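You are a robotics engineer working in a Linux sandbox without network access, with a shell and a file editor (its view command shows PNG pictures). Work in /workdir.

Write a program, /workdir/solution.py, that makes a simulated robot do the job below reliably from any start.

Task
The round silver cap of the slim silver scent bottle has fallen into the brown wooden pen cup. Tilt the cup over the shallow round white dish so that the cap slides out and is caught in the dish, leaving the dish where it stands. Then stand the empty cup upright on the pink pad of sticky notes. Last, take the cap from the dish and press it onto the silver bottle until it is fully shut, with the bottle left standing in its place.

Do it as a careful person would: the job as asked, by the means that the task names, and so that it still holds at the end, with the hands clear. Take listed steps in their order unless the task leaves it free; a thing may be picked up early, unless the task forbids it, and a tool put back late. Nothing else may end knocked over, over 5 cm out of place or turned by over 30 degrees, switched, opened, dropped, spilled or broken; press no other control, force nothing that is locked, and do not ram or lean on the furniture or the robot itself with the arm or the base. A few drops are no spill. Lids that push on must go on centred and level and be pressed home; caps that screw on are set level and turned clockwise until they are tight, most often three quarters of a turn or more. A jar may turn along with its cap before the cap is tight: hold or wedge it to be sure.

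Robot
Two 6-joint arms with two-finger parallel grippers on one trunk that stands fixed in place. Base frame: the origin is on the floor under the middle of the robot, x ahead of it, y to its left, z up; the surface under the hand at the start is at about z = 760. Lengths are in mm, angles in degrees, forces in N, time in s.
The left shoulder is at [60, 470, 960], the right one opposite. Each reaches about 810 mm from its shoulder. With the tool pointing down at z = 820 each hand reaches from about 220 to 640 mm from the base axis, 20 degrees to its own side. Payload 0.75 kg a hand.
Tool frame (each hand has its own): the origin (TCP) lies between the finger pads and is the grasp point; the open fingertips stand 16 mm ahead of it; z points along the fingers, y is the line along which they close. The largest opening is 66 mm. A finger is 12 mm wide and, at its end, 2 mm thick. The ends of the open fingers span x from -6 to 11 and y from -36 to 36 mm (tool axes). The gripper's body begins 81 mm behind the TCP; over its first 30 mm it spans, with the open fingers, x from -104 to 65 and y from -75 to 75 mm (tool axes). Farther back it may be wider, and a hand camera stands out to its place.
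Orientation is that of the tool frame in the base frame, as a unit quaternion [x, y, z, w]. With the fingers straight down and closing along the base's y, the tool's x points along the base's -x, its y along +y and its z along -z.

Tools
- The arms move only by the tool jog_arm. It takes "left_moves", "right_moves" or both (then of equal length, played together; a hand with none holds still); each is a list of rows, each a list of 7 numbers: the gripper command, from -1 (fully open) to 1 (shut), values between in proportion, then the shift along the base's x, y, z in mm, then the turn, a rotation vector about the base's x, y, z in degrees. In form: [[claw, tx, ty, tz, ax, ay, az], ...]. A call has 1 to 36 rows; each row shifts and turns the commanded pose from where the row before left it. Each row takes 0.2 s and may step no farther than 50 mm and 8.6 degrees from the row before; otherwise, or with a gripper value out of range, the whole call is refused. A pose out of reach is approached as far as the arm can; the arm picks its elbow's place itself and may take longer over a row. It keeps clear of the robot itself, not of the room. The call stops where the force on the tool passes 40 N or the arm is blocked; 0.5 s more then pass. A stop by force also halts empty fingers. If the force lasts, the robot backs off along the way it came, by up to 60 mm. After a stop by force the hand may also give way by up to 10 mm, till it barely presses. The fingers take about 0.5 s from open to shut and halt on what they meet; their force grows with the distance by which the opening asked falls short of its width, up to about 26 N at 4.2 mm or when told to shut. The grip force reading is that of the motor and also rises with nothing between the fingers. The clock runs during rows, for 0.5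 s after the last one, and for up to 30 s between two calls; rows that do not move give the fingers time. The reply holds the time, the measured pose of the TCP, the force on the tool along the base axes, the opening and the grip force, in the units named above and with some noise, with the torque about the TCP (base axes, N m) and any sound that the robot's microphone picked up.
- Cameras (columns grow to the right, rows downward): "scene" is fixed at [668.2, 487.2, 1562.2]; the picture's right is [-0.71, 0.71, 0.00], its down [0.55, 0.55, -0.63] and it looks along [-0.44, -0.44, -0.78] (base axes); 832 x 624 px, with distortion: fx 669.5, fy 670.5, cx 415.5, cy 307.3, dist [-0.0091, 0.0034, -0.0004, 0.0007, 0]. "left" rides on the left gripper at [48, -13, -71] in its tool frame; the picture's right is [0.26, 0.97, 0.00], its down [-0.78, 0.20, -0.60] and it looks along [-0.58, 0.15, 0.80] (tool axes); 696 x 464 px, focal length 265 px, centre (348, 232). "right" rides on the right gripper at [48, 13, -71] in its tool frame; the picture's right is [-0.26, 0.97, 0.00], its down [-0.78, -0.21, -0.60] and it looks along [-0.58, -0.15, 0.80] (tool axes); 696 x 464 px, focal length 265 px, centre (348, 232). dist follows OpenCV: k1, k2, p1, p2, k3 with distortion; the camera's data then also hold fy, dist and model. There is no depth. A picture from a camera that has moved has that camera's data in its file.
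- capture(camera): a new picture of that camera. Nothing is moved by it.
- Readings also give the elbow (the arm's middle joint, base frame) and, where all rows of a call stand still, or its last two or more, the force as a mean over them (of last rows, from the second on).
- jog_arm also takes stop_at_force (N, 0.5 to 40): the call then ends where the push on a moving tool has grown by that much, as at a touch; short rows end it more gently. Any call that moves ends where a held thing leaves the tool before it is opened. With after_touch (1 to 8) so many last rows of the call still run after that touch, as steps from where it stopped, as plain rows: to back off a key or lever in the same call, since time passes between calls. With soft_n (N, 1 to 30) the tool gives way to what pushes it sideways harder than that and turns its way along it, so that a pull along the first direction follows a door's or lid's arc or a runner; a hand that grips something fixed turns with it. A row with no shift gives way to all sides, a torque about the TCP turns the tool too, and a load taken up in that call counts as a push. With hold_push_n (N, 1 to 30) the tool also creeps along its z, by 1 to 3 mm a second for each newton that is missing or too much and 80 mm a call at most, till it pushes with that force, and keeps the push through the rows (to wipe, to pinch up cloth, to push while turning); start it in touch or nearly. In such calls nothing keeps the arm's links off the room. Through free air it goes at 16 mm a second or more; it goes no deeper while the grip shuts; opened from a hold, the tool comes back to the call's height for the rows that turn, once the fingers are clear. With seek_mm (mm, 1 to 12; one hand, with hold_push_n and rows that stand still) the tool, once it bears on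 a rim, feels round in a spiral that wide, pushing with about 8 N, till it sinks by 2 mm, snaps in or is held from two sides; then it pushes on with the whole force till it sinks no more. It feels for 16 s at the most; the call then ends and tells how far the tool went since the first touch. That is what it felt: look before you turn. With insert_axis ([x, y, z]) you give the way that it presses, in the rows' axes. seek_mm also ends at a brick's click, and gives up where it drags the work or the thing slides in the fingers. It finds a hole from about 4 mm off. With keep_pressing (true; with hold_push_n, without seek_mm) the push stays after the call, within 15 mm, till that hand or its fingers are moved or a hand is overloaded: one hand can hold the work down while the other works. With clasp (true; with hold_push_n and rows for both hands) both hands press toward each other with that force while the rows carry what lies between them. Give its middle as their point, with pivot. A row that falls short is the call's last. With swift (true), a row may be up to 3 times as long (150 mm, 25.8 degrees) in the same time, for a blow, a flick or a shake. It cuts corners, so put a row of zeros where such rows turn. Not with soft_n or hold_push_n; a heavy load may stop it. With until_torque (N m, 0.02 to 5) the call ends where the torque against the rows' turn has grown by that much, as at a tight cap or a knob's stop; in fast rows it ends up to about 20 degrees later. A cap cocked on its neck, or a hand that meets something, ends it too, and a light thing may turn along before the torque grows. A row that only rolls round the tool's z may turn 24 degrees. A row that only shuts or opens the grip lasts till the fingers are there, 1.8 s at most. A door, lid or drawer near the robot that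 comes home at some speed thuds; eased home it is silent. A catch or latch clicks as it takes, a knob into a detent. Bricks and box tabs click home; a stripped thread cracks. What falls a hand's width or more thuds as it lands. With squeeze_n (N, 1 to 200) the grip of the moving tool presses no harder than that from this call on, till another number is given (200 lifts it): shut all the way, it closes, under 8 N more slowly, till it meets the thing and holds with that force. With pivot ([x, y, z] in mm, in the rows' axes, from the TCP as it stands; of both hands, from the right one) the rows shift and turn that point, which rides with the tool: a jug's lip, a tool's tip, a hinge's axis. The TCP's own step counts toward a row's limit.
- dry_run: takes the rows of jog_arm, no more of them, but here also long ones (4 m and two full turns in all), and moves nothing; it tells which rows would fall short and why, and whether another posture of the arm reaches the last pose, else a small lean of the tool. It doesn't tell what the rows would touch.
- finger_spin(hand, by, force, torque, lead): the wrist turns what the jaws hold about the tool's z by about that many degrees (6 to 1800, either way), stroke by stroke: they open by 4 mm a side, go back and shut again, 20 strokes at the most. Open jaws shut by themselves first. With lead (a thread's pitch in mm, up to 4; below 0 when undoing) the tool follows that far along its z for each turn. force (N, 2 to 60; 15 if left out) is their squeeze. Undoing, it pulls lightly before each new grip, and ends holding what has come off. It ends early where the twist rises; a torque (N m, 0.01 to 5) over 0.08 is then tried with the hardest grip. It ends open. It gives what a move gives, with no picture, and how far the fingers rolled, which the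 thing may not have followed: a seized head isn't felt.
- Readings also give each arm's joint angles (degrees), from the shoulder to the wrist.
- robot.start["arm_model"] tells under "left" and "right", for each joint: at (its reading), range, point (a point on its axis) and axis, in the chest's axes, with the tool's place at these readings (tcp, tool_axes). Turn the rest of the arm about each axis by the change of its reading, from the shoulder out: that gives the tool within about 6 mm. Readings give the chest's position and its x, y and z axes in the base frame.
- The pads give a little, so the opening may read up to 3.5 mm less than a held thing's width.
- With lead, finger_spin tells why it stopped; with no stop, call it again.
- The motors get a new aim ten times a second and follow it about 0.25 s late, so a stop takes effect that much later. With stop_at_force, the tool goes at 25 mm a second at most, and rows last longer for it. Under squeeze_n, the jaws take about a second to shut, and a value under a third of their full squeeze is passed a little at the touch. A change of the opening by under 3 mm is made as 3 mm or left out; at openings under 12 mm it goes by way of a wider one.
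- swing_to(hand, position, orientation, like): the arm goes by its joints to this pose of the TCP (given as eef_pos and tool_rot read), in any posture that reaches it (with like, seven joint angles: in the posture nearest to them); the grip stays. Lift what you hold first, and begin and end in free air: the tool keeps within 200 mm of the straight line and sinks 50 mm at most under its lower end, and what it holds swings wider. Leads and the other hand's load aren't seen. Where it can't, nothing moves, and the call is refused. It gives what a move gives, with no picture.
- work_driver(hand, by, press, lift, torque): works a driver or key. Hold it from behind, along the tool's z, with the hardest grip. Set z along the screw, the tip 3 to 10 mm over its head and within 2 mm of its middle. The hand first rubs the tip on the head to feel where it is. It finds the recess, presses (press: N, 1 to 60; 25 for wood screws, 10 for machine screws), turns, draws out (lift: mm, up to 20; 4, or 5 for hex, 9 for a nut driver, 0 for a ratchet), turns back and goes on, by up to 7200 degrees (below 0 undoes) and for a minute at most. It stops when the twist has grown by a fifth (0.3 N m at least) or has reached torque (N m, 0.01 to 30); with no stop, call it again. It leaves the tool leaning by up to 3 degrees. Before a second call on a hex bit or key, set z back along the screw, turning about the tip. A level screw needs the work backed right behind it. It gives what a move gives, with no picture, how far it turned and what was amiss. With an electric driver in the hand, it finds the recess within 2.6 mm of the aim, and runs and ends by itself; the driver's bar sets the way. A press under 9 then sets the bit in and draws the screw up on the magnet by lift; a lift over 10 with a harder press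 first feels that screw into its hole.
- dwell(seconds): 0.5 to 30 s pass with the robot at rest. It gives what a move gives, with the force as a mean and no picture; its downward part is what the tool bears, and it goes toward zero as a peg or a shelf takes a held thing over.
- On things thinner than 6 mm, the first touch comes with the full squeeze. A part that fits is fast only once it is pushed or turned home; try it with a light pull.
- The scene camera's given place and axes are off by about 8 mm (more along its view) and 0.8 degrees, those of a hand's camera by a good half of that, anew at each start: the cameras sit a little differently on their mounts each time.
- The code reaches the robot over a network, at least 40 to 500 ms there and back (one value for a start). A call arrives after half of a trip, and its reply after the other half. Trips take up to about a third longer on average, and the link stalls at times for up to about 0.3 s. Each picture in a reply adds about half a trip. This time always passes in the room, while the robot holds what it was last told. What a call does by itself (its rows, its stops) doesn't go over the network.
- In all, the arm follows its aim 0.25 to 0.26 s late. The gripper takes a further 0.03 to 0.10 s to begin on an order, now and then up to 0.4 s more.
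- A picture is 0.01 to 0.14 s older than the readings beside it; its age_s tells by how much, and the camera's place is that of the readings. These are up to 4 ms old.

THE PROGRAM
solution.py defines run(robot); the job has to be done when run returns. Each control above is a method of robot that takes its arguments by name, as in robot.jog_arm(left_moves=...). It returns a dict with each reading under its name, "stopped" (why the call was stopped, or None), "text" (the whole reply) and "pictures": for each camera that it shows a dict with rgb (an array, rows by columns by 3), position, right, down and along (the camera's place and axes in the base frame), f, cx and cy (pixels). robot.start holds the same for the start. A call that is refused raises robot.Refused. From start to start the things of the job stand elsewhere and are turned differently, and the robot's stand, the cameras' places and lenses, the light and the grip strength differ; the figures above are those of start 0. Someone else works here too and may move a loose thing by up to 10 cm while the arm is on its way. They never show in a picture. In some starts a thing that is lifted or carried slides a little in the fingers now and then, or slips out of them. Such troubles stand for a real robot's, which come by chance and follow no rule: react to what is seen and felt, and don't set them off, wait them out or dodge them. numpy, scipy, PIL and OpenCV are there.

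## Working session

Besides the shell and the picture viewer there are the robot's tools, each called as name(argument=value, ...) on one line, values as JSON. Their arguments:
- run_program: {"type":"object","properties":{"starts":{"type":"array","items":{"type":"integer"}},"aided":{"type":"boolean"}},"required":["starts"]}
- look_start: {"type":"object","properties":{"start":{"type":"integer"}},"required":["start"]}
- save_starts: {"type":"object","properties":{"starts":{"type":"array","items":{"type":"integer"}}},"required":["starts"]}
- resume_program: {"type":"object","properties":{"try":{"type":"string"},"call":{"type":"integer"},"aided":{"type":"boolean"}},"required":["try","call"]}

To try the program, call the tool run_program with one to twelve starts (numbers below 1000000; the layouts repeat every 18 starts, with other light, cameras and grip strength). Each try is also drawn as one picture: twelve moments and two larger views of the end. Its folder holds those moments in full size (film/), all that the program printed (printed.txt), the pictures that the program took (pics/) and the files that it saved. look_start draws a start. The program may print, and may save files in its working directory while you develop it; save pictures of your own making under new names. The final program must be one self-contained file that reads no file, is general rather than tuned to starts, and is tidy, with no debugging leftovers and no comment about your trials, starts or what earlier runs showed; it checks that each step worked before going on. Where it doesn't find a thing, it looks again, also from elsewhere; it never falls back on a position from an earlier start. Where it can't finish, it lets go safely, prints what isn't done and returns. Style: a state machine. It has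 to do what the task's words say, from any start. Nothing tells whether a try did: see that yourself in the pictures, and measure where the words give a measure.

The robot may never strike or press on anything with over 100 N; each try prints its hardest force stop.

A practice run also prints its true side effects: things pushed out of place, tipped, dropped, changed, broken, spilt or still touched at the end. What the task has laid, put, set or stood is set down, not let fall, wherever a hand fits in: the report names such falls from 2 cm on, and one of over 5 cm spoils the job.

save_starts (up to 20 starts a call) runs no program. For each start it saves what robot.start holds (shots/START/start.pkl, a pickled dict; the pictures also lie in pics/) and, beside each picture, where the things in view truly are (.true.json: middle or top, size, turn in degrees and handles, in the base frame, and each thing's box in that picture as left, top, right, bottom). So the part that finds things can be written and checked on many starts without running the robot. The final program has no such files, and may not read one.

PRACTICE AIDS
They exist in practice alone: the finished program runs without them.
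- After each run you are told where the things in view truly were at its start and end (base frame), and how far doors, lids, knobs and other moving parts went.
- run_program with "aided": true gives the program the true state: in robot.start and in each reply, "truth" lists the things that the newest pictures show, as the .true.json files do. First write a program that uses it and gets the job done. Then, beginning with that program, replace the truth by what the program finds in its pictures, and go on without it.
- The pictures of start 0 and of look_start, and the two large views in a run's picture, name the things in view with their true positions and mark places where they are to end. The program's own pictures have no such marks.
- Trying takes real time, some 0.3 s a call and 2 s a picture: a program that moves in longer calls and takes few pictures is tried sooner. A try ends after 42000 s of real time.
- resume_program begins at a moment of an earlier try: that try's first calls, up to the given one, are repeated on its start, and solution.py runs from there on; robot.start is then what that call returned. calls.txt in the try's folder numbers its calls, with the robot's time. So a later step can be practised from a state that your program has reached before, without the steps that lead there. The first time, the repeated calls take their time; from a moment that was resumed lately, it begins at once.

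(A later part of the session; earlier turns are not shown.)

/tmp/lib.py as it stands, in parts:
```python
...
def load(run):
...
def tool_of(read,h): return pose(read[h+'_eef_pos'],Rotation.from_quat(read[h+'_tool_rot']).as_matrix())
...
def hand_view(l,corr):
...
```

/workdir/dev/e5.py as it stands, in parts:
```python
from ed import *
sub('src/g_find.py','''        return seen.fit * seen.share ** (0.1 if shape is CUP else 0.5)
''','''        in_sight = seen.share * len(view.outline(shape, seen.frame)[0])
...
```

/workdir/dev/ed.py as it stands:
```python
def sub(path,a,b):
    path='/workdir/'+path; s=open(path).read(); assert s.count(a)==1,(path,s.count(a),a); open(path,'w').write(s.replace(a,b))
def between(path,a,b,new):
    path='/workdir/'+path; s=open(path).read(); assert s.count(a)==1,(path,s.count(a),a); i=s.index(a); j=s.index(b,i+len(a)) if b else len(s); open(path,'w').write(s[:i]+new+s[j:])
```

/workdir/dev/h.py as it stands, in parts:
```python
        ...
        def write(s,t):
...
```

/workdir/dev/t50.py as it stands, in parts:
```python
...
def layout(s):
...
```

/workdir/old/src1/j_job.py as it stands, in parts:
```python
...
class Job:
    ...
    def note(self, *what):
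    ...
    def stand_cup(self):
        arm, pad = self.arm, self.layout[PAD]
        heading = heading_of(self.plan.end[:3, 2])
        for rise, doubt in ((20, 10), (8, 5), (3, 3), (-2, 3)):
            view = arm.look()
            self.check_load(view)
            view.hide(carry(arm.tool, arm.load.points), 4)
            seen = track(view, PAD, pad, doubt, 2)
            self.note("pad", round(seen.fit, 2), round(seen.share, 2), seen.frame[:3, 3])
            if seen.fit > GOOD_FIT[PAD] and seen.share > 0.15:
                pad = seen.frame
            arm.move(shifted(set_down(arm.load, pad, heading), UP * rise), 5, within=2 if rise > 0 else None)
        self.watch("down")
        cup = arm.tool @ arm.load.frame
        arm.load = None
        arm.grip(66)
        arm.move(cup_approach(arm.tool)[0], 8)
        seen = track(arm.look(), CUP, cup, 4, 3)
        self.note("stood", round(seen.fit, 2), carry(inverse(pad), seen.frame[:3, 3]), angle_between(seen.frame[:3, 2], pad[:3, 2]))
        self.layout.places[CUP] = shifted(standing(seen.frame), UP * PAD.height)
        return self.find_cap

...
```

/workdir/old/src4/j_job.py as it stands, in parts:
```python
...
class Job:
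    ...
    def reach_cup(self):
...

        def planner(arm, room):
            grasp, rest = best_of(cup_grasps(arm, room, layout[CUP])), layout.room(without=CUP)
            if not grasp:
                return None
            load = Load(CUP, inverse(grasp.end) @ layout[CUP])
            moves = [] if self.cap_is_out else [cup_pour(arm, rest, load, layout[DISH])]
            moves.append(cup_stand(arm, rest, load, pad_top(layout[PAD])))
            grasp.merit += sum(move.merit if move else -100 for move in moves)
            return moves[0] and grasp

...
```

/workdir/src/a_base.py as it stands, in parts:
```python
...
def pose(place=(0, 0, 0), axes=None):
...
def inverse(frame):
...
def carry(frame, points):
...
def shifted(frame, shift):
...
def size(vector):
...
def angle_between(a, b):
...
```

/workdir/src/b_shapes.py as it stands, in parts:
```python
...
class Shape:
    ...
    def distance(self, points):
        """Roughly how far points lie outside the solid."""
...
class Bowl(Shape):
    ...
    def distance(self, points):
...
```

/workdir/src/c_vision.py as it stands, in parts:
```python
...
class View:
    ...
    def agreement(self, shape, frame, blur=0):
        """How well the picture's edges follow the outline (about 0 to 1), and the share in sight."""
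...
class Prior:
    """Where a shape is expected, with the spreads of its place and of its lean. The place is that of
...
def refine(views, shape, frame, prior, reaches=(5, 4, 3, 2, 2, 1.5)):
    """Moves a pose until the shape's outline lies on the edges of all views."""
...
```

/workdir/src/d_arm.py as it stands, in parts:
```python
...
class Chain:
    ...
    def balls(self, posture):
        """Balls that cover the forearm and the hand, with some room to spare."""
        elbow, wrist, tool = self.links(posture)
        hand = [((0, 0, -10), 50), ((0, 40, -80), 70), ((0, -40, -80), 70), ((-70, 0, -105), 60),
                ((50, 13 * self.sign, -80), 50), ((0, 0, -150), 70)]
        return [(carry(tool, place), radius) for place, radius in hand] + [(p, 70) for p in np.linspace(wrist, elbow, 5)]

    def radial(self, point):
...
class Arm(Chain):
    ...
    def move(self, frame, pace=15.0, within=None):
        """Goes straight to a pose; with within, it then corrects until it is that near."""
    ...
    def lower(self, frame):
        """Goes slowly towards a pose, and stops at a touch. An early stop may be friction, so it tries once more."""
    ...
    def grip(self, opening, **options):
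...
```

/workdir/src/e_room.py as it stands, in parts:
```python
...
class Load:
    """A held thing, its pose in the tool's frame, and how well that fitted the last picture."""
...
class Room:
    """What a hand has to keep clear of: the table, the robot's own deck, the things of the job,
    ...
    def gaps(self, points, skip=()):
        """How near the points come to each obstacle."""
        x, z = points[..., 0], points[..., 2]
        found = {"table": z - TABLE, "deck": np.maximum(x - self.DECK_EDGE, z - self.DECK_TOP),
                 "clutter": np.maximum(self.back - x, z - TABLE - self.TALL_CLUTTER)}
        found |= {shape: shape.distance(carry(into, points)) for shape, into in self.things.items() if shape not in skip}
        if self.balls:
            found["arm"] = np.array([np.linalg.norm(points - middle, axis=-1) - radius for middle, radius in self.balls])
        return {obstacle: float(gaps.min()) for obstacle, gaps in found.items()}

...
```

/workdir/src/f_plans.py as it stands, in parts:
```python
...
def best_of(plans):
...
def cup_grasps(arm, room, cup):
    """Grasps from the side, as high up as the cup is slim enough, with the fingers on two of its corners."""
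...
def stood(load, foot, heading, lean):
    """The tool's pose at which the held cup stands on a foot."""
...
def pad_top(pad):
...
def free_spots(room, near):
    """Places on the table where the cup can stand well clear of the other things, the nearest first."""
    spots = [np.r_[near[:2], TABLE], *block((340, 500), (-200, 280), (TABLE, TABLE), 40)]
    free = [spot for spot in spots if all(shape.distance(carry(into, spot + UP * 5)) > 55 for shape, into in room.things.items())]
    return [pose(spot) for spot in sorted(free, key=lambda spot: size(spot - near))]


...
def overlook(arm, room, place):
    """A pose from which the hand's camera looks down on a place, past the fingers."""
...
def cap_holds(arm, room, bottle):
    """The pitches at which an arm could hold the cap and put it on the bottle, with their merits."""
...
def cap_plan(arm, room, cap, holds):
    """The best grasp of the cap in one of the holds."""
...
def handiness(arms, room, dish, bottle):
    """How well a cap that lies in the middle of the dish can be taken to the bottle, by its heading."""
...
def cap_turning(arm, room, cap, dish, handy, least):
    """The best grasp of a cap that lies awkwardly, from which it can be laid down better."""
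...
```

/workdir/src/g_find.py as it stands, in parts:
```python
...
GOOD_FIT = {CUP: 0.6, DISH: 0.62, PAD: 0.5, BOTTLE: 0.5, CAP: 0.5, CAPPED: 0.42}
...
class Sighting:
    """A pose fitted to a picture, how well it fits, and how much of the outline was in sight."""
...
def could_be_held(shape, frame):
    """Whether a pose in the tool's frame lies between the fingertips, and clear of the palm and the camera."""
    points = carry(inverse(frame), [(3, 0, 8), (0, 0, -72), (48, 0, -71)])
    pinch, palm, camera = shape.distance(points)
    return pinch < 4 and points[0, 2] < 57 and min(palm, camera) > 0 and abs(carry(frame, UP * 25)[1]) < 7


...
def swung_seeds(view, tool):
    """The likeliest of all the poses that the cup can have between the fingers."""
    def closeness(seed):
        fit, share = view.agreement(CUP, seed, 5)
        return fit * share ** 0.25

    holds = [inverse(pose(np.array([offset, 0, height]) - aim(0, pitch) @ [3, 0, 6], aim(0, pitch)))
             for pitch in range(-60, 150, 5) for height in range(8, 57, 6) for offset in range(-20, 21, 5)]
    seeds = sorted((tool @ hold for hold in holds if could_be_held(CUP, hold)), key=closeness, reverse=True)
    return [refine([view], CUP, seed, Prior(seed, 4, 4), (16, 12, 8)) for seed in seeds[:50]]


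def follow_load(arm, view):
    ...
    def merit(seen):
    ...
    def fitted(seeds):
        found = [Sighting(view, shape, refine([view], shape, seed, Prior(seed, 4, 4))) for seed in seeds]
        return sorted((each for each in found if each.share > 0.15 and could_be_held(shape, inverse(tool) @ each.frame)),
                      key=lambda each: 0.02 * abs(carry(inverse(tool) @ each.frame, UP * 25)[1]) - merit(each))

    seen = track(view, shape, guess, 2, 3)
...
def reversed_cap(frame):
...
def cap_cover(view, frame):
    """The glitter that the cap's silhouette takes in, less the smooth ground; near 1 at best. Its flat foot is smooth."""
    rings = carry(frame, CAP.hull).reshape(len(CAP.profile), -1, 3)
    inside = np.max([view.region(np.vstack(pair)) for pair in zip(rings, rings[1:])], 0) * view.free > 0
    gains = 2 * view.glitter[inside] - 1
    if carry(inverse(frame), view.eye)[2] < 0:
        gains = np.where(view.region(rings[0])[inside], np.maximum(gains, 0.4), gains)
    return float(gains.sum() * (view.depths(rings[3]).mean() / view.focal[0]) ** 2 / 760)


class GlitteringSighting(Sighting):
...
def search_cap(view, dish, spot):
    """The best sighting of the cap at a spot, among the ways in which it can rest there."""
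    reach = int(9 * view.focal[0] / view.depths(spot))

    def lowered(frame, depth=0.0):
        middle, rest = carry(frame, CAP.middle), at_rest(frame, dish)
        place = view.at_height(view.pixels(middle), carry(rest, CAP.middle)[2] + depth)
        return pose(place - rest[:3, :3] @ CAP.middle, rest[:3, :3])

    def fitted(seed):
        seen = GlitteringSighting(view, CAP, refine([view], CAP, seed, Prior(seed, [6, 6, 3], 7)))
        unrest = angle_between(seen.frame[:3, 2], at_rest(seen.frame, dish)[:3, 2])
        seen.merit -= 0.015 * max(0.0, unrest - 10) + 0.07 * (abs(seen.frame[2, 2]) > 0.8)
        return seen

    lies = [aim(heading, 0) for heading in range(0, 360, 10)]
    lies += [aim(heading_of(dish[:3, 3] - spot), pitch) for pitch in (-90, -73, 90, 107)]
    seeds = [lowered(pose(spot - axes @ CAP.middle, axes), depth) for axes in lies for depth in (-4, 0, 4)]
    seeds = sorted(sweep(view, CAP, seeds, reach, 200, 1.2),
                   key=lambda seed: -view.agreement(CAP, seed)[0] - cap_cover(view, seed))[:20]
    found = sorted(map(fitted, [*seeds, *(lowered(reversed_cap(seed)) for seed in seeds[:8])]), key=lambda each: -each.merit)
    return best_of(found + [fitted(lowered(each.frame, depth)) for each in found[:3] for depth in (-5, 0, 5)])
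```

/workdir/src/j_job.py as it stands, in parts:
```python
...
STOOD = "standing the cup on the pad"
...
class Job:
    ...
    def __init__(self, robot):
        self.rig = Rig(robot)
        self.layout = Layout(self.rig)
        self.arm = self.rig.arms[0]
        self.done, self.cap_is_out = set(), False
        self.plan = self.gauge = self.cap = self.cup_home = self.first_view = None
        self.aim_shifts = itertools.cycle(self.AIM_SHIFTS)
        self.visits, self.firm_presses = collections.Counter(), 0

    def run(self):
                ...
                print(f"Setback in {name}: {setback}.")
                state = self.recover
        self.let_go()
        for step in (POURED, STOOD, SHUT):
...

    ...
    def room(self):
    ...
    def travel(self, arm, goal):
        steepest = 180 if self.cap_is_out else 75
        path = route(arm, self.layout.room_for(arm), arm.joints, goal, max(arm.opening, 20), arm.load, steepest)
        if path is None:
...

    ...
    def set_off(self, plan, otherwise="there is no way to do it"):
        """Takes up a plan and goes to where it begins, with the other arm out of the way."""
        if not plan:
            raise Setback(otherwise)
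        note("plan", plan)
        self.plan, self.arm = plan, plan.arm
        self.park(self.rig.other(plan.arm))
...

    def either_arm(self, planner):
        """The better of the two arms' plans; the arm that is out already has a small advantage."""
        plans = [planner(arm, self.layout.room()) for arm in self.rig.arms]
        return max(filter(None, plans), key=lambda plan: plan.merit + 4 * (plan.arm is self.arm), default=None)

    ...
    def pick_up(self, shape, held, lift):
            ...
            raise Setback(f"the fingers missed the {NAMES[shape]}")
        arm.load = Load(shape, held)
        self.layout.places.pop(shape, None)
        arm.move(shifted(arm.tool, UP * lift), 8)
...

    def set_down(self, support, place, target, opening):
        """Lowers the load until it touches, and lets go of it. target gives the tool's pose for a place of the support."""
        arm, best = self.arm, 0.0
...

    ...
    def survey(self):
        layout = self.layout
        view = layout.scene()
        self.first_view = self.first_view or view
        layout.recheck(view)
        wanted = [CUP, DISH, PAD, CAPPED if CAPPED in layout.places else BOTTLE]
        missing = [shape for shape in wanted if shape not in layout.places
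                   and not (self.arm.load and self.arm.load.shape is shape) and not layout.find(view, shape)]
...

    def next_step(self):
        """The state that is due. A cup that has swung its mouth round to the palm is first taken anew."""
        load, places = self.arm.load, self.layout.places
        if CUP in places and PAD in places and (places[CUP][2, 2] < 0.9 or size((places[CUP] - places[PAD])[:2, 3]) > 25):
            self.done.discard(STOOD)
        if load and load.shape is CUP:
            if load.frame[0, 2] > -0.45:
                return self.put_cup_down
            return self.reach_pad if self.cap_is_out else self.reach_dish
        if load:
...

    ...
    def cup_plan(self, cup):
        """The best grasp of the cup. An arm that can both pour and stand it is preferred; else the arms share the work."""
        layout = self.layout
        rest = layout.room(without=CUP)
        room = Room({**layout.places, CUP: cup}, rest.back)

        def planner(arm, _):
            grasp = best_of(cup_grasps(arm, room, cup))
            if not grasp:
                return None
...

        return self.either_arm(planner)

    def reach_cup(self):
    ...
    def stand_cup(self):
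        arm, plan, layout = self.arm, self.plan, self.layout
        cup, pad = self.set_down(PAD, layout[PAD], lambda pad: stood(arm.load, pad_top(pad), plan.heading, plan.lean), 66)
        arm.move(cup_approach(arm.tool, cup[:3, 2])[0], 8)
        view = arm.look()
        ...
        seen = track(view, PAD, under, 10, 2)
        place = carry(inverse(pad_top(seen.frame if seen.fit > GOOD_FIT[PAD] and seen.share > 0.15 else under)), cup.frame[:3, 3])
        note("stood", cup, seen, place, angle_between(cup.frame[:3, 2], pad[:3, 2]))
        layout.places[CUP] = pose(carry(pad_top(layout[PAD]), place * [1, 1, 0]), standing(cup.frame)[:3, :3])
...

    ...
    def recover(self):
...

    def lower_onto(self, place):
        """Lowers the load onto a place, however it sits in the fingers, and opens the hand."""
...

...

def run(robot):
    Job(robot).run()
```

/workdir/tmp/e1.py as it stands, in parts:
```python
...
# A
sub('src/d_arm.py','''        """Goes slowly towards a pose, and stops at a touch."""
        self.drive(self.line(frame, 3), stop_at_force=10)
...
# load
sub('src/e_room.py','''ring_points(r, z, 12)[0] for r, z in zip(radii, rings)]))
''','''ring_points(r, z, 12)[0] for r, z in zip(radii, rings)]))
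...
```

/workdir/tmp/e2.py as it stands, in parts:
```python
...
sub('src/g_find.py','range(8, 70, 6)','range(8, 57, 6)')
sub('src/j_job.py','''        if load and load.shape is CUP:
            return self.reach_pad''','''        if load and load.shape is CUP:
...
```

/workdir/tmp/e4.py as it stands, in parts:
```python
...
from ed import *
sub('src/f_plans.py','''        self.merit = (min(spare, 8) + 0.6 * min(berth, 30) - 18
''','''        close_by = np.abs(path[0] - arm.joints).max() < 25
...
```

View /workdir/tmp/m.png

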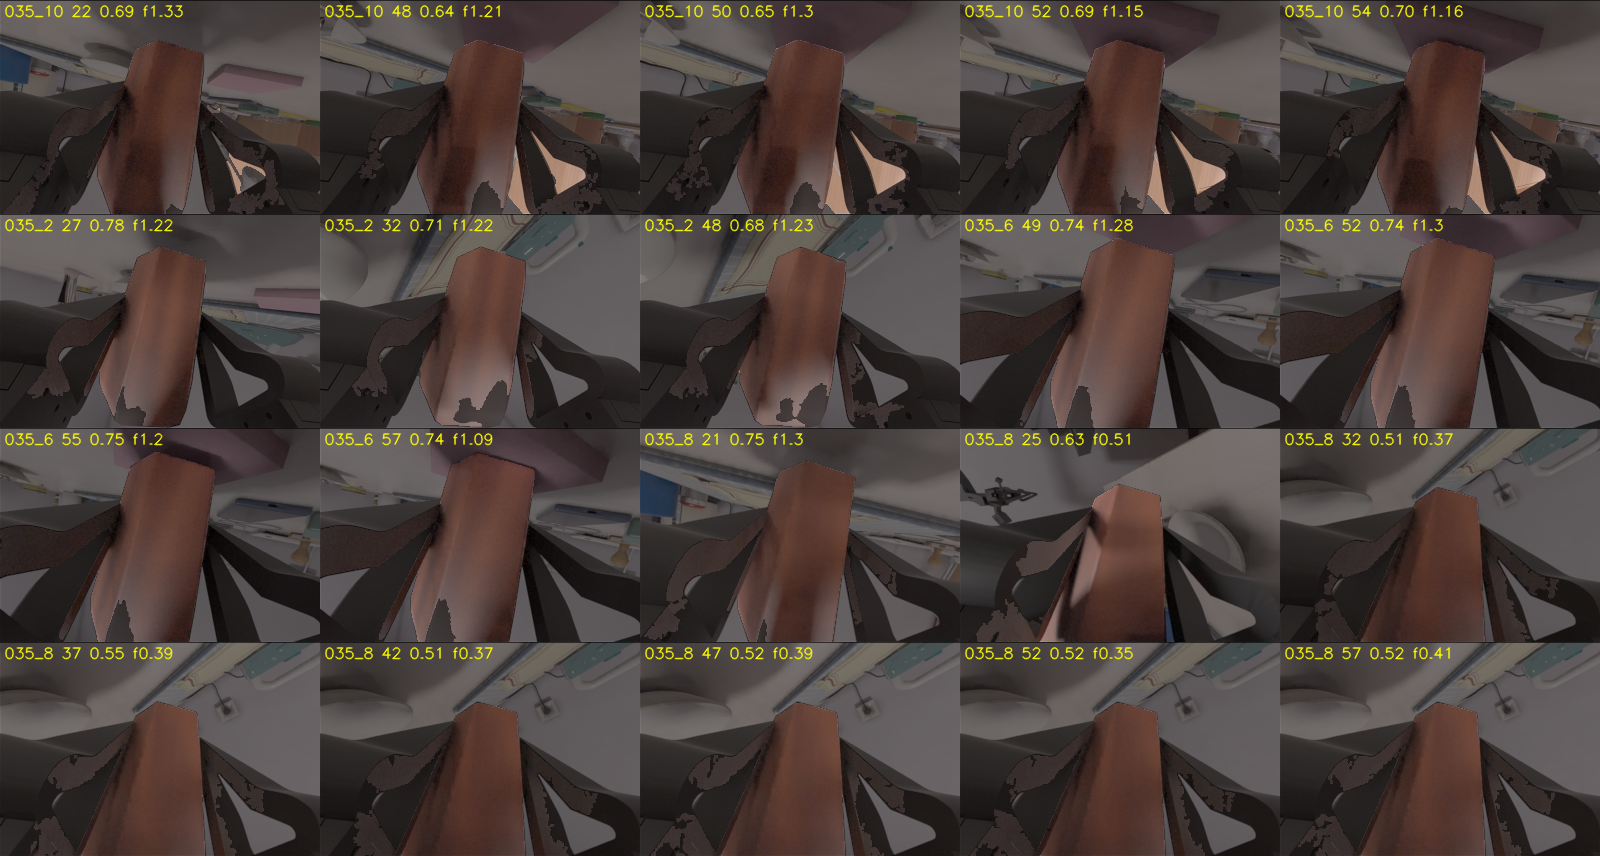

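```bash
cd /workdir/dev; cat > t59.py <<'E'
from t31 import *
import copy
from multiprocessing import Pool
R=pickle.load(open('/workdir/tmp/cupset.pkl','rb'))
# distinct in-hand poses only
K=[];last=None
for r in R:
    T=tool_of(r['l']['read'],r['l']['cam']); _,fit,p,h,t=r['e']; f=inverse(T)@pose(p,aim(h,t-90))
    key=(r['run'],round(r['l']['read'][r['l']['cam']+'_gripper_width']))
    if (last is None or key!=last[0] or angle_between(f[:3,2],last[1][:3,2])>12) and not (r['run'] in('041_63','035_8') and r['l']['call']>70): 
        if f[0,2]>-.7 or abs(f[2,2]+.55)>.15 or fit<.9 or len(K)%4==0 or r['run']>'041_6': K.append(r)
    last=key,f
def could(shape, frame):
    points = carry(inverse(frame), [(3, 0, 8), (0, 0, -72), (48, 0, -71)])
    pinch, palm, camera = shape.distance(points)
    return pinch < 4 and palm > 0 and camera>-8 and abs(carry(frame, UP * 25)[1]) < 8
holds = [inverse(pose(np.array([offset, 0, height]) - aim(0, pitch) @ [3, 0, 6], aim(0, pitch)))
         for pitch in range(-60, 150, 5) for height in range(8, 95, 6) for offset in range(-20, 21, 5)]
holds=[h for h in holds if could(CUP,h)]
def wide(view,tool,p):
    def closeness(seed):
        fit, share = view.agreement(CUP, seed, 5)
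        return fit * share ** 0.25
    seeds = sorted((tool @ hold for hold in holds), key=closeness, reverse=True)
    seeds=[refine([view], CUP, seed, Prior(seed, 4, 4), (16, 12, 8)) for seed in seeds[:50]]
    def fitted(seeds):
        found = [Sighting(view, CUP, refine([view], CUP, seed, Prior(seed, 4, 4))) for seed in seeds]
        return sorted((e for e in found if e.share > 0.15 and could(CUP, inverse(tool) @ e.frame)),
                      key=lambda e: 0.02 * abs(carry(inverse(tool) @ e.frame, UP * 25)[1]) - e.fit*e.share**p)
    return fitted(e.frame for e in fitted(seeds)[:4])[0]
def job(r):
    l=dict(r['l']); l['pic']=dict(l['pic'],rgb=cv2.imdecode(l['pic']['rgb'],1)); v=hand_view(l,r['m']); T=tool_of(l['read'],l['cam'])
    b=copy.copy(v); b.free=np.zeros_like(v.free); b.free[3:-3,3:-3]=1; b.fields={}
    out=[]; t=time.time()
    for view,p in((v,.1),(b,.1)):
        s=wide(view,T,p); f=inverse(s.frame)@T
        out.append(f"{s.fit:.2f}/{s.share:.2f} dt{angle_between(s.frame[:3,2],UP)-r['true']['tilt']:4.0f} dc{size(carry(s.frame,CUP.middle)-r['true']['centre']):3.0f} p{math.degrees(math.atan2(-f[2,2],-f[2,0])):4.0f} h{carry(f,[3,0,6])[2]:3.0f}")
    return r['run'],l['call'],r['e'][1],*out
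print(len(K),len(holds))
with Pool(2) as p:
    for o in p.map(job,K): print(*o,sep=' | ')
E
time python3 t59.py
```

```text
47 5165
035_10 | 22 | 1.33 | 1.33/0.55 dt   3 dc 13 p  34 h 31 | 1.09/0.85 dt   3 dc 13 p  34 h 31
035_8 | 25 | 0.51 | 1.31/0.30 dt  -3 dc  7 p  52 h 19 | 0.98/0.67 dt  -2 dc  7 p  50 h 19
035_8 | 27 | 0.41 | 1.19/0.29 dt  -3 dc  8 p  52 h 18 | 0.88/0.67 dt  -3 dc  7 p  50 h 19
035_8 | 32 | 0.37 | 1.37/0.31 dt   2 dc 11 p  54 h 19 | 1.01/0.66 dt   3 dc 11 p  55 h 19
036_0 | 24 | 1.14 | 1.14/0.63 dt   2 dc 10 p  33 h 33 | 1.01/0.90 dt   2 dc 10 p  33 h 33
036_6 | 23 | 1.27 | 1.27/0.46 dt   2 dc  8 p  56 h 44 | 0.93/0.76 dt   2 dc  8 p  56 h 44
036_6 | 25 | 1.34 | 1.34/0.47 dt   2 dc 10 p  57 h 43 | 0.99/0.77 dt   2 dc 10 p  57 h 43
036_6 | 41 | 1.32 | 1.34/0.45 dt   1 dc  9 p  60 h 38 | 1.05/0.77 dt   1 dc  9 p  60 h 39
036_8 | 21 | 1.27 | 1.27/0.51 dt   4 dc  8 p  33 h 32 | 0.97/0.79 dt   4 dc  8 p  33 h 32
037_17 | 23 | 0.72 | 0.74/0.73 dt   5 dc 21 p  33 h 32 | 0.75/0.88 dt   5 dc 21 p  33 h 32
038_34 | 68 | 1.31 | 1.31/0.62 dt  -2 dc 15 p  22 h 18 | 1.12/0.85 dt  -2 dc 15 p  22 h 18
039_34 | 51 | 1.17 | 1.18/0.69 dt  -3 dc 15 p  20 h 17 | 1.03/0.93 dt  -3 dc 15 p  21 h 17
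039_41 | 24 | 1.31 | 1.31/0.49 dt   3 dc 13 p  33 h 33 | 0.99/0.78 dt   3 dc 13 p  33 h 33
039_41 | 28 | 0.29 | 1.18/0.35 dt  -0 dc 24 p 118 h 37 | 0.74/0.94 dt -28 dc 30 p -31 h 80
039_41 | 53 | 0.34 | 1.07/0.41 dt -37 dc 20 p -33 h 74 | 1.20/0.44 dt  -1 dc 18 p 123 h 37
039_41 | 69 | 0.35 | 1.27/0.26 dt  -1 dc 11 p 123 h 37 | 1.23/0.50 dt  -1 dc 13 p 125 h 35
039_41 | 79 | 0.33 | 1.28/0.25 dt  -1 dc 15 p 123 h 37 | 1.17/0.47 dt  -1 dc 15 p 124 h 37
039_41 | 95 | 0.38 | 1.24/0.29 dt  -1 dc 12 p 123 h 36 | 0.92/0.47 dt  -1 dc 10 p 123 h 38
039_41 | 103 | 0.19 | 1.37/0.76 dt  13 dc 21 p 142 h 21 | 1.18/0.98 dt -14 dc 23 p -49 h 88
039_41 | 106 | 0.25 | 0.78/0.69 dt -13 dc 24 p -39 h 92 | 0.63/1.00 dt -13 dc 84 p -40 h  9
039_41 | 123 | 0.35 | 0.48/0.54 dt  22 dc 17 p 139 h 26 | 0.45/0.95 dt  21 dc 18 p 138 h 20
039_41 | 133 | 0.33 | 0.77/0.70 dt -18 dc 21 p -41 h 92 | 0.80/0.96 dt -19 dc 22 p -40 h 92
039_41 | 143 | 0.24 | 1.29/0.75 dt   1 dc 16 p 137 h 20 | 1.18/0.95 dt   1 dc 16 p 137 h 20
039_41 | 146 | 0.25 | 0.54/0.73 dt  21 dc 15 p 138 h  7 | 0.42/0.94 dt  21 dc 15 p 138 h  7
039_41 | 164 | 0.2 | 0.80/0.72 dt   8 dc 14 p 135 h 14 | 0.64/0.95 dt   8 dc 15 p 135 h 20
039_41 | 183 | 0.28 | 0.97/0.72 dt -13 dc 20 p -43 h 86 | 0.79/0.64 dt -12 dc 31 p -44 h 70
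039_41 | 193 | 0.19 | 0.73/0.73 dt  -2 dc 20 p -58 h 73 | 0.63/0.98 dt  -2 dc 14 p -58 h 84
039_41 | 196 | 0.31 | 0.49/0.60 dt -22 dc 29 p -28 h 79 | 0.41/0.95 dt  19 dc 12 p 135 h 14
039_41 | 212 | 0.21 | 0.51/0.72 dt  24 dc 17 p 139 h  7 | 0.41/1.00 dt  13 dc 66 p -63 h 26
039_41 | 222 | 0.27 | 0.42/0.74 dt  22 dc 18 p 136 h  8 | 0.38/1.00 dt  13 dc 72 p -62 h 20
039_41 | 242 | 0.26 | 0.75/0.60 dt -27 dc 28 p -26 h 79 | 0.39/0.95 dt  18 dc 15 p 135 h 14
039_41 | 261 | 0.23 | 0.71/0.81 dt -10 dc 24 p -51 h 80 | 0.61/0.93 dt  -8 dc 20 p -53 h 87
039_41 | 265 | 0.17 | 0.81/0.47 dt -20 dc 41 p -34 h 61 | 0.54/1.00 dt -18 dc 93 p -35 h  8
039_50 | 51 | 1.16 | 1.15/0.62 dt   0 dc 18 p  20 h 16 | 0.96/0.85 dt   0 dc 17 p  20 h 16
040_60 | 31 | 1.35 | 1.35/0.68 dt   1 dc 10 p  67 h 47 | 1.06/1.00 dt   1 dc 10 p  67 h 47
041_41 | 30 | 0.65 | 0.65/0.65 dt -18 dc 29 p  74 h 41 | 0.61/0.77 dt -19 dc 30 p  73 h 38
041_41 | 35 | 0.91 | 0.91/0.26 dt  -4 dc 16 p  98 h 44 | 1.03/0.52 dt  -3 dc 19 p 103 h 41
041_41 | 37 | 1.09 | 1.09/0.32 dt  -9 dc  9 p  99 h 43 | 0.75/0.55 dt   3 dc  9 p 113 h 39
041_41 | 71 | 1.32 | 1.32/0.50 dt   4 dc 24 p  45 h 32 | 1.02/0.83 dt   4 dc 24 p  45 h 32
041_61 | 24 | 1.19 | 1.19/0.73 dt   2 dc 11 p  35 h 38 | 1.04/1.00 dt   2 dc 11 p  35 h 38
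041_61 | 31 | 0.73 | 1.32/0.70 dt  -1 dc 12 p  41 h 74 | 1.16/0.89 dt  -1 dc 12 p  41 h 74
041_61 | 36 | 0.97 | 1.30/0.76 dt  -2 dc 12 p  44 h 71 | 1.14/0.96 dt  -2 dc 12 p  44 h 71
041_62 | 24 | 1.22 | 1.23/0.52 dt   4 dc  7 p  31 h 39 | 1.07/0.74 dt   4 dc  7 p  31 h 40
041_62 | 50 | 1.27 | 1.27/0.55 dt  -0 dc 10 p  35 h 29 | 1.07/0.78 dt  -0 dc 10 p  35 h 29
041_63 | 22 | 1.06 | 1.07/0.72 dt   5 dc 13 p  35 h 40 | 0.90/0.98 dt   5 dc 14 p  35 h 40
041_63 | 50 | 0.73 | 1.19/0.56 dt   4 dc 11 p  39 h 73 | 1.01/0.74 dt   4 dc 11 p  39 h 73
041_63 | 68 | 0.75 | 1.22/0.55 dt   4 dc 11 p  39 h 73 | 1.01/0.74 dt   4 dc 11 p  39 h 73
real	1m39.569s
user	3m12.734s
sys	0m0.445s
```

```bash
cd /workdir/dev; grep -n "in_sight" ../src/g_find.py; cat > e6.py <<'E'
from ed import *
sub('src/g_find.py','''    return pinch < 4 and points[0, 2] < 57 and min(palm, camera) > 0 and abs(carry(frame, UP * 25)[1]) < 7
''','''    highest = 80 if frame[2, 2] < 0 else 57
    return pinch < 4 and points[0, 2] < highest and min(palm, camera) > 0 and abs(carry(frame, UP * 25)[1]) < 7
''')
sub('src/g_find.py','for height in range(8, 57, 6) for offset','for height in range(8, 80, 6) for offset')
J='src/j_job.py'
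sub(J,'''        self.visits, self.firm_presses = collections.Counter(), 0
''','''        self.visits, self.firm_presses, self.setbacks_in_hand = collections.Counter(), 0, 0
''')
sub(J,'''                state = self.recover
        self.let_go()''','''                self.setbacks_in_hand += 1
                state = self.recover
        self.let_go()''')
sub(J,'''        steepest = 180 if self.cap_is_out else 75
''','''        steepest = 180 if self.cap_is_out or self.setbacks_in_hand > 4 else 75
''')
sub(J,'''        arm.load = Load(shape, held)
''','''        arm.load, self.setbacks_in_hand = Load(shape, held), 0
''')
sub(J,'''        """The state that is due. A cup that has swung its mouth round to the palm is first taken anew."""''',
'''        """The state that is due. A cup that has swung its mouth round to the palm,
        or keeps causing setbacks, is first put down and taken anew."""''')
sub(J,'''            if load.frame[0, 2] > -0.45:
                return self.put_cup_down
''','''            if self.setbacks_in_hand > 3:
                return self.lower_load
            if load.frame[0, 2] > -0.45 or self.setbacks_in_hand == 3:
                return self.put_cup_down
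''')
sub(J,'''        if not plan:
            self.lower_onto(dish[:3, 3] + UP * 8)
            return self.next_step()
''','''        if not plan:
            return self.lower_load
''')
between(J,'    def lower_onto(self, place):','def run(robot):','''    def lower_load(self):
        """Lowers the load until it touches, however it sits in the fingers, and opens the hand."""
        arm = self.arm
        if arm.load.shape is CAP:
            place = self.layout[DISH][:3, 3] + UP * 8
        else:
            place = free_spots(self.room(), self.cup_home)[0][:3, 3]
        self.set_off(overlook(arm, self.room(), place + UP * 40), "there is no room to put it down")
        points = carry(arm.tool, arm.load.points)
        down = shifted(arm.tool, place - np.r_[points[:, :2].mean(0), points[:, 2].min()])
        arm.move(shifted(down, UP * 30), 8)
        arm.lower(shifted(down, -UP * (5 if arm.load.shape is CAP else 15)))
        arm.load = None
        arm.grip(min(66, arm.opening + 14))
        return self.recover

    def let_go(self):
        """Puts down whatever is still held, and takes both hands out of the way."""
        self.setbacks_in_hand = math.inf
        for careful in (True, True, False, False):
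            if self.arm.load:
                state = self.put_cup_down if self.arm.load.shape is CUP else self.lay_cap
                with contextlib.suppress(Setback):
                    (state if careful else self.lower_load)()
        self.recover()


''')
sub(J,'''        def planner(arm, _):
            grasp = best_of(cup_grasps(arm, room, cup))
''','''        def planner(arm, room):
            grasp = best_of(cup_grasps(arm, room, cup))
''')
sub(J,'''        room = Room({**layout.places, CUP: cup}, rest.back)

''','''
''')
sub(J,'''        return self.either_arm(planner)
''','''        return self.either_arm(planner, Room({**layout.places, CUP: cup}, rest.back))
''')
sub(J,'''    def either_arm(self, planner):''','''    def either_arm(self, planner, room=None):''')
sub(J,'''planner(arm, self.layout.room()) for arm in self.rig.arms]''','''planner(arm, room or self.layout.room()) for arm in self.rig.arms]''')
E
python3 e6.py; cat > build.py <<'E'
"""Builds the self-contained solution from src/."""
import glob,re,sys
parts=[open(f).read().strip('\n') for f in sorted(glob.glob('/workdir/src/[a-z]_*.py'))]
text='\n\n\n'.join(parts)+'\n'
text=''.join(ln for ln in text.splitlines(True) if not ln.strip().startswith('note('))
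assert 'note(' not in text
compile(text,'solution','exec')
for k,ln in enumerate(text.splitlines()):
    if len(ln)>120: print('long',k+1,len(ln),ln.strip()[:60])
open(sys.argv[1] if len(sys.argv)>1 else '/workdir/tmp/final.py','w').write(text)
print(len(text.splitlines()),'lines')
E
python3 build.py; python3 -m pyflakes ../tmp/final.py 2>&1 | head
```

```text
130:        in_sight = seen.share * len(view.outline(shape, seen.frame)[0])
131:        return seen.fit * (seen.share ** 0.1 if shape is CUP else math.sqrt(in_sight / 200))
long 555 121 return [(carry(tool, place), radius) for place, radius in ha
long 794 121 found |= {shape: shape.distance(carry(into, points)) for sha
long 796 121 found["arm"] = np.array([np.linalg.norm(points - middle, axi
long 958 130 free = [spot for spot in spots if all(shape.distance(carry(i
long 1309 121 return sorted((each for each in found if each.share > 0.15 a
long 1373 122 """The glitter that the cap's silhouette takes in, less the 
long 1410 125 found = sorted(map(fitted, [*seeds, *(lowered(reversed_cap(s
long 1648 123 """Lowers the load until it touches, and lets go of it. targ
long 1697 122 if CUP in places and PAD in places and (places[CUP][2, 2] < 
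long 1716 123 """The best grasp of the cup. An arm that can both pour and 
long 1805 122 cup, pad = self.set_down(PAD, layout[PAD], lambda pad: stood
long 1814 130 place = carry(inverse(pad_top(seen.frame if seen.fit > GOOD_
long 1896 122 plan = plan or self.either_arm(lambda arm, room: cap_turning
2107 lines
python3.13: No module named pyflakes
```

```bash
cd /workdir/dev; cat > e7.py <<'E'
from ed import *
sub('src/d_arm.py','''        return [(carry(tool, place), radius) for place, radius in hand] + [(p, 70) for p in np.linspace(wrist, elbow, 5)]
''','''        forearm = [(place, 70) for place in np.linspace(wrist, elbow, 5)]
        return [(carry(tool, place), radius) for place, radius in hand] + forearm
''')
sub('src/e_room.py','''        found |= {shape: shape.distance(carry(into, points)) for shape, into in self.things.items() if shape not in skip}
''','''        found |= {shape: shape.distance(carry(into, points))
                  for shape, into in self.things.items() if shape not in skip}
''')
sub('src/e_room.py','''            found["arm"] = np.array([np.linalg.norm(points - middle, axis=-1) - radius for middle, radius in self.balls])
''','''            found["arm"] = np.array([np.linalg.norm(points - place, axis=-1) - radius for place, radius in self.balls])
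''')
sub('src/f_plans.py','''    free = [spot for spot in spots if all(shape.distance(carry(into, spot + UP * 5)) > 55 for shape, into in room.things.items())]
''','''    free = [spot for spot in spots
            if all(shape.distance(carry(into, spot + UP * 5)) > 55 for shape, into in room.things.items())]
''')
G='src/g_find.py'
sub(G,'''        return sorted((each for each in found if each.share > 0.15 and could_be_held(shape, inverse(tool) @ each.frame)),
                      key=lambda each: 0.02 * abs(carry(inverse(tool) @ each.frame, UP * 25)[1]) - merit(each))
''','''        found = [each for each in found if each.share > 0.15 and could_be_held(shape, inverse(tool) @ each.frame)]
        return sorted(found, key=lambda each: 0.02 * abs(carry(inverse(tool) @ each.frame, UP * 25)[1]) - merit(each))
''')
sub(G,'''    """The glitter that the cap's silhouette takes in, less the smooth ground; near 1 at best. Its flat foot is smooth."""''',
'''    """The glitter that the cap's silhouette takes in, less the smooth ground; near 1 at best.
    Its flat foot does not glitter, and is not expected to."""''')
sub(G,'''    found = sorted(map(fitted, [*seeds, *(lowered(reversed_cap(seed)) for seed in seeds[:8])]), key=lambda each: -each.merit)
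''','''    seeds += [lowered(reversed_cap(seed)) for seed in seeds[:8]]
    found = sorted(map(fitted, seeds), key=lambda each: -each.merit)
''')
J='src/j_job.py'
sub(J,'''        """Lowers the load until it touches, and lets go of it. target gives the tool's pose for a place of the support."""''',
'''        """Lowers the load until it touches, and lets go of it.
        target gives the tool's pose for a place of the support."""''')
sub(J,'''        if CUP in places and PAD in places and (places[CUP][2, 2] < 0.9 or size((places[CUP] - places[PAD])[:2, 3]) > 25):
            self.done.discard(STOOD)
''','''        if CUP in places and PAD in places:
            if places[CUP][2, 2] < 0.9 or size((places[CUP] - places[PAD])[:2, 3]) > 25:
                self.done.discard(STOOD)
''')
sub(J,'''        """The best grasp of the cup. An arm that can both pour and stand it is preferred; else the arms share the work."""''',
'''        """The best grasp of the cup. An arm that can both pour and stand it is preferred;
        else the arms share the work."""''')
sub(J,'''        cup, pad = self.set_down(PAD, layout[PAD], lambda pad: stood(arm.load, pad_top(pad), plan.heading, plan.lean), 66)
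''','''        cup, pad = self.set_down(PAD, layout[PAD],
                                 lambda pad: stood(arm.load, pad_top(pad), plan.heading, plan.lean), 66)
''')
sub(J,'''        place = carry(inverse(pad_top(seen.frame if seen.fit > GOOD_FIT[PAD] and seen.share > 0.15 else under)), cup.frame[:3, 3])
''','''        if seen.fit > GOOD_FIT[PAD] and seen.share > 0.15:
            under = seen.frame
        place = carry(inverse(pad_top(under)), cup.frame[:3, 3])
''')
sub(J,'''        layout = self.layout
        plan = self.either_arm(lambda arm, room: cap_plan(arm, room, self.cap, cap_holds(arm, room, layout[BOTTLE])))
        handy = plan or handiness(self.rig.arms, layout.room(), layout[DISH], layout[BOTTLE])
        for least in (-0.5, -3.0, -6.0):
            plan = plan or self.either_arm(lambda arm, room: cap_turning(arm, room, self.cap, layout[DISH], handy, least))
''','''        """Goes for a grasp that leads on to the bottle, or else for one from which the cap can be laid better."""
        cap, dish, bottle = self.cap, self.layout[DISH], self.layout[BOTTLE]
        plan = self.either_arm(lambda arm, room: cap_plan(arm, room, cap, cap_holds(arm, room, bottle)))
        if not plan:
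            handy = handiness(self.rig.arms, self.layout.room(), dish, bottle)
            for least in (-0.5, -3.0, -6.0):
                plan = plan or self.either_arm(lambda arm, room: cap_turning(arm, room, cap, dish, handy, least))
''')
E
python3 e7.py; python3 build.py; cp ../solution.py stub.py; cp ../tmp/final.py ../solution.py; cat stub.py
```

```text
2120 lines
import sys; sys.path.insert(0,'/workdir/dev')
from h import run
```

run_program(starts=[101,116,128,141])

```text
start 101: the program ran to its end; ended at 437 s after 362 calls; force stops 0; side effects: chrome scent/cap tipped; wood cup tipped; picture: runs/042_start101/film.png
truly, at the start (base frame, mm): wooden pen cup middle [415.0, 67.0, 812.0], turned 141.0 degrees; trinket dish middle [431.0, -117.0, 772.0], turned -87.0 degrees; sticky notes middle [544.0, 11.0, 765.0], turned -156.0 degrees; silver scent bottle middle [429.0, -221.0, 819.0], turned -70.0 degrees; silver bottle cap middle [415.0, 67.0, 787.0], turned 141.0 degrees; mobile phone middle [625.0, 275.0, 765.0], turned 76.0 degrees; mug middle [695.0, -480.0, 807.0], turned -80.0 degrees; teaspoon middle [590.0, -520.0, 767.0], turned -78.0 degrees
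truly, at the end (base frame, mm): wooden pen cup middle [360.0, 66.0, 791.0], turned 30.0 degrees; trinket dish middle [431.0, -117.0, 772.0], turned -87.0 degrees; sticky notes middle [544.0, 11.0, 765.0], turned -156.0 degrees; silver scent bottle middle [429.0, -221.0, 819.0], turned -70.0 degrees; teaspoon middle [590.0, -520.0, 767.0], turned -78.0 degrees
Setback in put_cup_down: the left arm was stopped (stopped in row 4 (left hand): the held thing left the tool; the commanded pose is now the measured one).
Giving up: reach_cup has been tried too often.
Not done: tilting the cap out of the cup into the dish
Not done: standing the cup on the pad
Not done: pressing the cap home on the bottle

start 116: the program ran to its end; ended at 323 s after 187 calls; force stops 0; side effects: none; picture: runs/042_start116/film.png
truly, at the start (base frame, mm): wooden pen cup middle [608.0, 241.0, 812.0], turned 174.0 degrees; trinket dish middle [498.0, 70.0, 772.0], turned -82.0 degrees; sticky notes middle [496.0, 363.0, 765.0], turned -142.0 degrees; silver scent bottle middle [436.0, -60.0, 819.0], turned -161.0 degrees; silver bottle cap middle [608.0, 241.0, 787.0], turned 174.0 degrees
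truly, at the end (base frame, mm): wooden pen cup middle [501.0, 364.0, 822.0], turned -177.0 degrees; trinket dish middle [497.0, 71.0, 772.0], turned -83.0 degrees; sticky notes middle [496.0, 363.0, 765.0], turned -142.0 degrees; silver scent bottle middle [437.0, -58.0, 819.0], turned -162.0 degrees
truly, parts that move: dial turns from 0 (shut) to 355 (open) degrees: 0 at the start, 0 to 0 on the way, 0 at the end
Done: tilting the cap out of the cup into the dish
Done: standing the cup on the pad
Done: pressing the cap home on the bottle

start 128: the program ran to its end; ended at 363 s after 316 calls; force stops 0; side effects: none; picture: runs/042_start128/film.png
truly, at the start (base frame, mm): wooden pen cup middle [422.0, 152.0, 812.0], turned -168.0 degrees; trinket dish middle [495.0, 41.0, 772.0], turned -1.0 degrees; sticky notes middle [561.0, 240.0, 765.0], turned 6.0 degrees; silver scent bottle middle [429.0, -139.0, 819.0], turned -4.0 degrees; silver bottle cap middle [422.0, 152.0, 787.0], turned -168.0 degrees
truly, at the end (base frame, mm): wooden pen cup middle [565.0, 238.0, 822.0], turned 171.0 degrees; trinket dish middle [495.0, 41.0, 772.0], turned -1.0 degrees; sticky notes middle [561.0, 240.0, 765.0], turned 5.0 degrees; silver scent bottle middle [430.0, -138.0, 819.0], turned -4.0 degrees; silver bottle cap middle [430.0, -138.0, 886.0], turned -34.0 degrees; teaspoon middle [590.0, -420.0, 767.0], turned -78.0 degrees
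truly, parts that move: dial turns from 0 (shut) to 355 (open) degrees: 0 at the start, 0 to 0 on the way, 0 at the end; kettle switch turns from 0 (shut) to 14 (open) degrees: 0 at the start, 0 to 0 on the way, 0 at the end
Done: tilting the cap out of the cup into the dish
Done: standing the cup on the pad
Done: pressing the cap home on the bottle

start 141: the program ran to its end; ended at 426 s after 143 calls; force stops 0; side effects: chrome scent/cap tipped; picture: runs/042_start141/film.png
truly, at the start (base frame, mm): wooden pen cup middle [443.0, 166.0, 812.0], turned 102.0 degrees; trinket dish middle [468.0, 6.0, 772.0], turned -1.0 degrees; sticky notes middle [396.0, 339.0, 765.0], turned -74.0 degrees; silver scent bottle middle [404.0, -95.0, 819.0], turned 124.0 degrees; silver bottle cap middle [443.0, 166.0, 787.0], turned 102.0 degrees; mobile phone middle [575.0, 425.0, 765.0], turned 76.0 degrees; mug middle [645.0, -330.0, 807.0], turned -80.0 degrees; power bank middle [565.0, 525.0, 771.0], turned 108.0 degrees
truly, at the end (base frame, mm): wooden pen cup middle [398.0, 337.0, 822.0], turned 55.0 degrees; trinket dish middle [468.0, 6.0, 772.0], turned -1.0 degrees; sticky notes middle [396.0, 339.0, 765.0], turned -74.0 degrees; silver scent bottle middle [404.0, -95.0, 819.0], turned 124.0 degrees; teaspoon middle [540.0, -370.0, 767.0], turned -78.0 degrees; lid middle [720.0, -510.0, 970.0], turned -90.0 degrees
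truly, parts that move: dial turns from 0 (shut) to 355 (open) degrees: 0 at the start, 0 to 0 on the way, 0 at the end; kettle switch turns from 0 (shut) to 14 (open) degrees: 0 at the start, 0 to 0 on the way, 0 at the end; kettle lid turns from 0 (shut) to 82 (open) degrees: -0 at the start, -0 to -0 on the way, -0 at the end; iron heat dial turns from 0 (shut) to 270 (open) degrees: 0 at the start, 0 to 0 on the way, 0 at the end
Setback in reach_cap: no hand can take the cap as it lies.
Setback in reach_cap: no hand can take the cap as it lies.
Setback in reach_cap: no hand can take the cap as it lies.
Setback in reach_cap: no hand can take the cap as it lies.
Setback in reach_cap: no hand can take the cap as it lies.
Setback in reach_cap: no hand can take the cap as it lies.
Setback in reach_cap: no hand can take the cap as it lies.
Setback in reach_cap: no hand can take the cap as it lies.
Setback in reach_cap: no hand can take the cap as it lies.
Setback in reach_cap: no hand can take the cap as it lies.
Setback in reach_cap: no hand can take the cap as it lies.
Setback in reach_cap: no hand can take the cap as it lies.
Giving up: find_cap has been tried too often.
Done: tilting the cap out of the cup into the dish
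Done: standing the cup on the pad
Not done: pressing the cap home on the bottle
```

View /workdir/runs/042_start101/film.png

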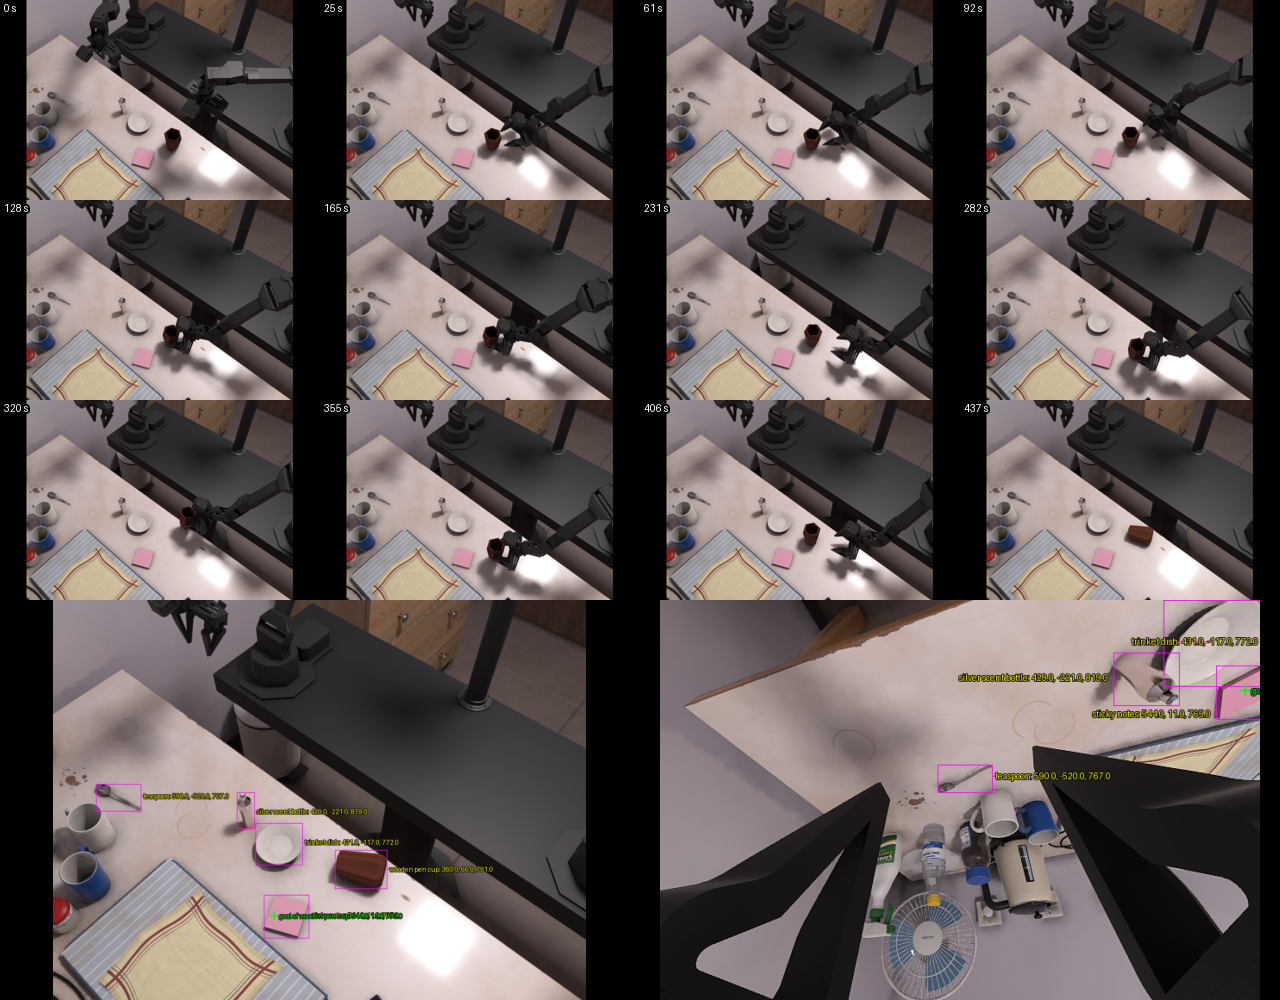

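```bash
cd /workdir/runs/042_start101; ls . pics | head -40; ls pics | wc -l; cut -c1-170 calls.txt | head -70
```

```text
.:
calls.txt
film
film.png
pics
printed.txt
solution.py

pics:
000_left.json
000_left.png
000_right.json
000_right.png
000_scene.json
000_scene.png
001_left.json
001_left.png
003_right.json
003_right.png
006_scene.json
006_scene.png
013_scene.json
013_scene.png
014_left.json
014_left.png
019_left.json
019_left.png
022_left.json
022_left.png
026_left.json
026_left.png
030_left.json
030_left.png
033_left.json
033_left.png
034_scene.json
034_scene.png
035_left.json
035_left.png
039_left.json
250
1 0.1 s capture
2 4.4 s jog_arm
3 4.4 s capture
4 7.3 s jog_arm
5 7.3 s capture
6 14.4 s jog_arm
7 15.6 s swing_to
8 18.4 s jog_arm
9 19.5 s jog_arm
10 19.6 s capture
11 19.9 s capture
12 24.4 s jog_arm
13 25.1 s jog_arm
14 25.9 s jog_arm
15 26.1 s capture
16 27.6 s jog_arm
17 28.5 s jog_arm
18 28.5 s capture
19 30.0 s jog_arm
20 30.8 s jog_arm
21 30.9 s capture
22 31.7 s jog_arm
23 33.1 s jog_arm
24 34.3 s jog_arm
25 34.4 s capture
26 37.5 s jog_arm
27 37.6 s capture
28 37.8 s capture
29 38.0 s capture
30 42.3 s jog_arm
31 43.1 s jog_arm
32 43.2 s capture
33 44.5 s jog_arm
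34 45.3 s jog_arm
35 45.4 s capture
36 47.0 s jog_arm
37 49.3 s jog_arm
38 52.3 s jog_arm
39 53.8 s jog_arm
40 55.0 s jog_arm
41 55.0 s capture
42 55.3 s capture
43 59.0 s jog_arm
44 59.8 s jog_arm
45 60.5 s jog_arm
46 61.3 s jog_arm
47 61.4 s capture
48 62.9 s jog_arm
49 63.6 s jog_arm
50 63.7 s capture
51 65.2 s jog_arm
52 65.3 s capture
53 66.2 s jog_arm
54 67.5 s jog_arm
55 68.7 s jog_arm
56 68.8 s capture
57 72.0 s jog_arm
58 72.1 s capture
59 74.4 s capture
60 74.7 s capture
61 79.2 s jog_arm
62 80.0 s jog_arm
63 80.8 s jog_arm
64 81.5 s jog_arm
65 82.5 s jog_arm
66 82.7 s capture
67 84.3 s jog_arm
68 85.0 s jog_arm
69 85.1 s capture
70 87.2 s jog_arm
```

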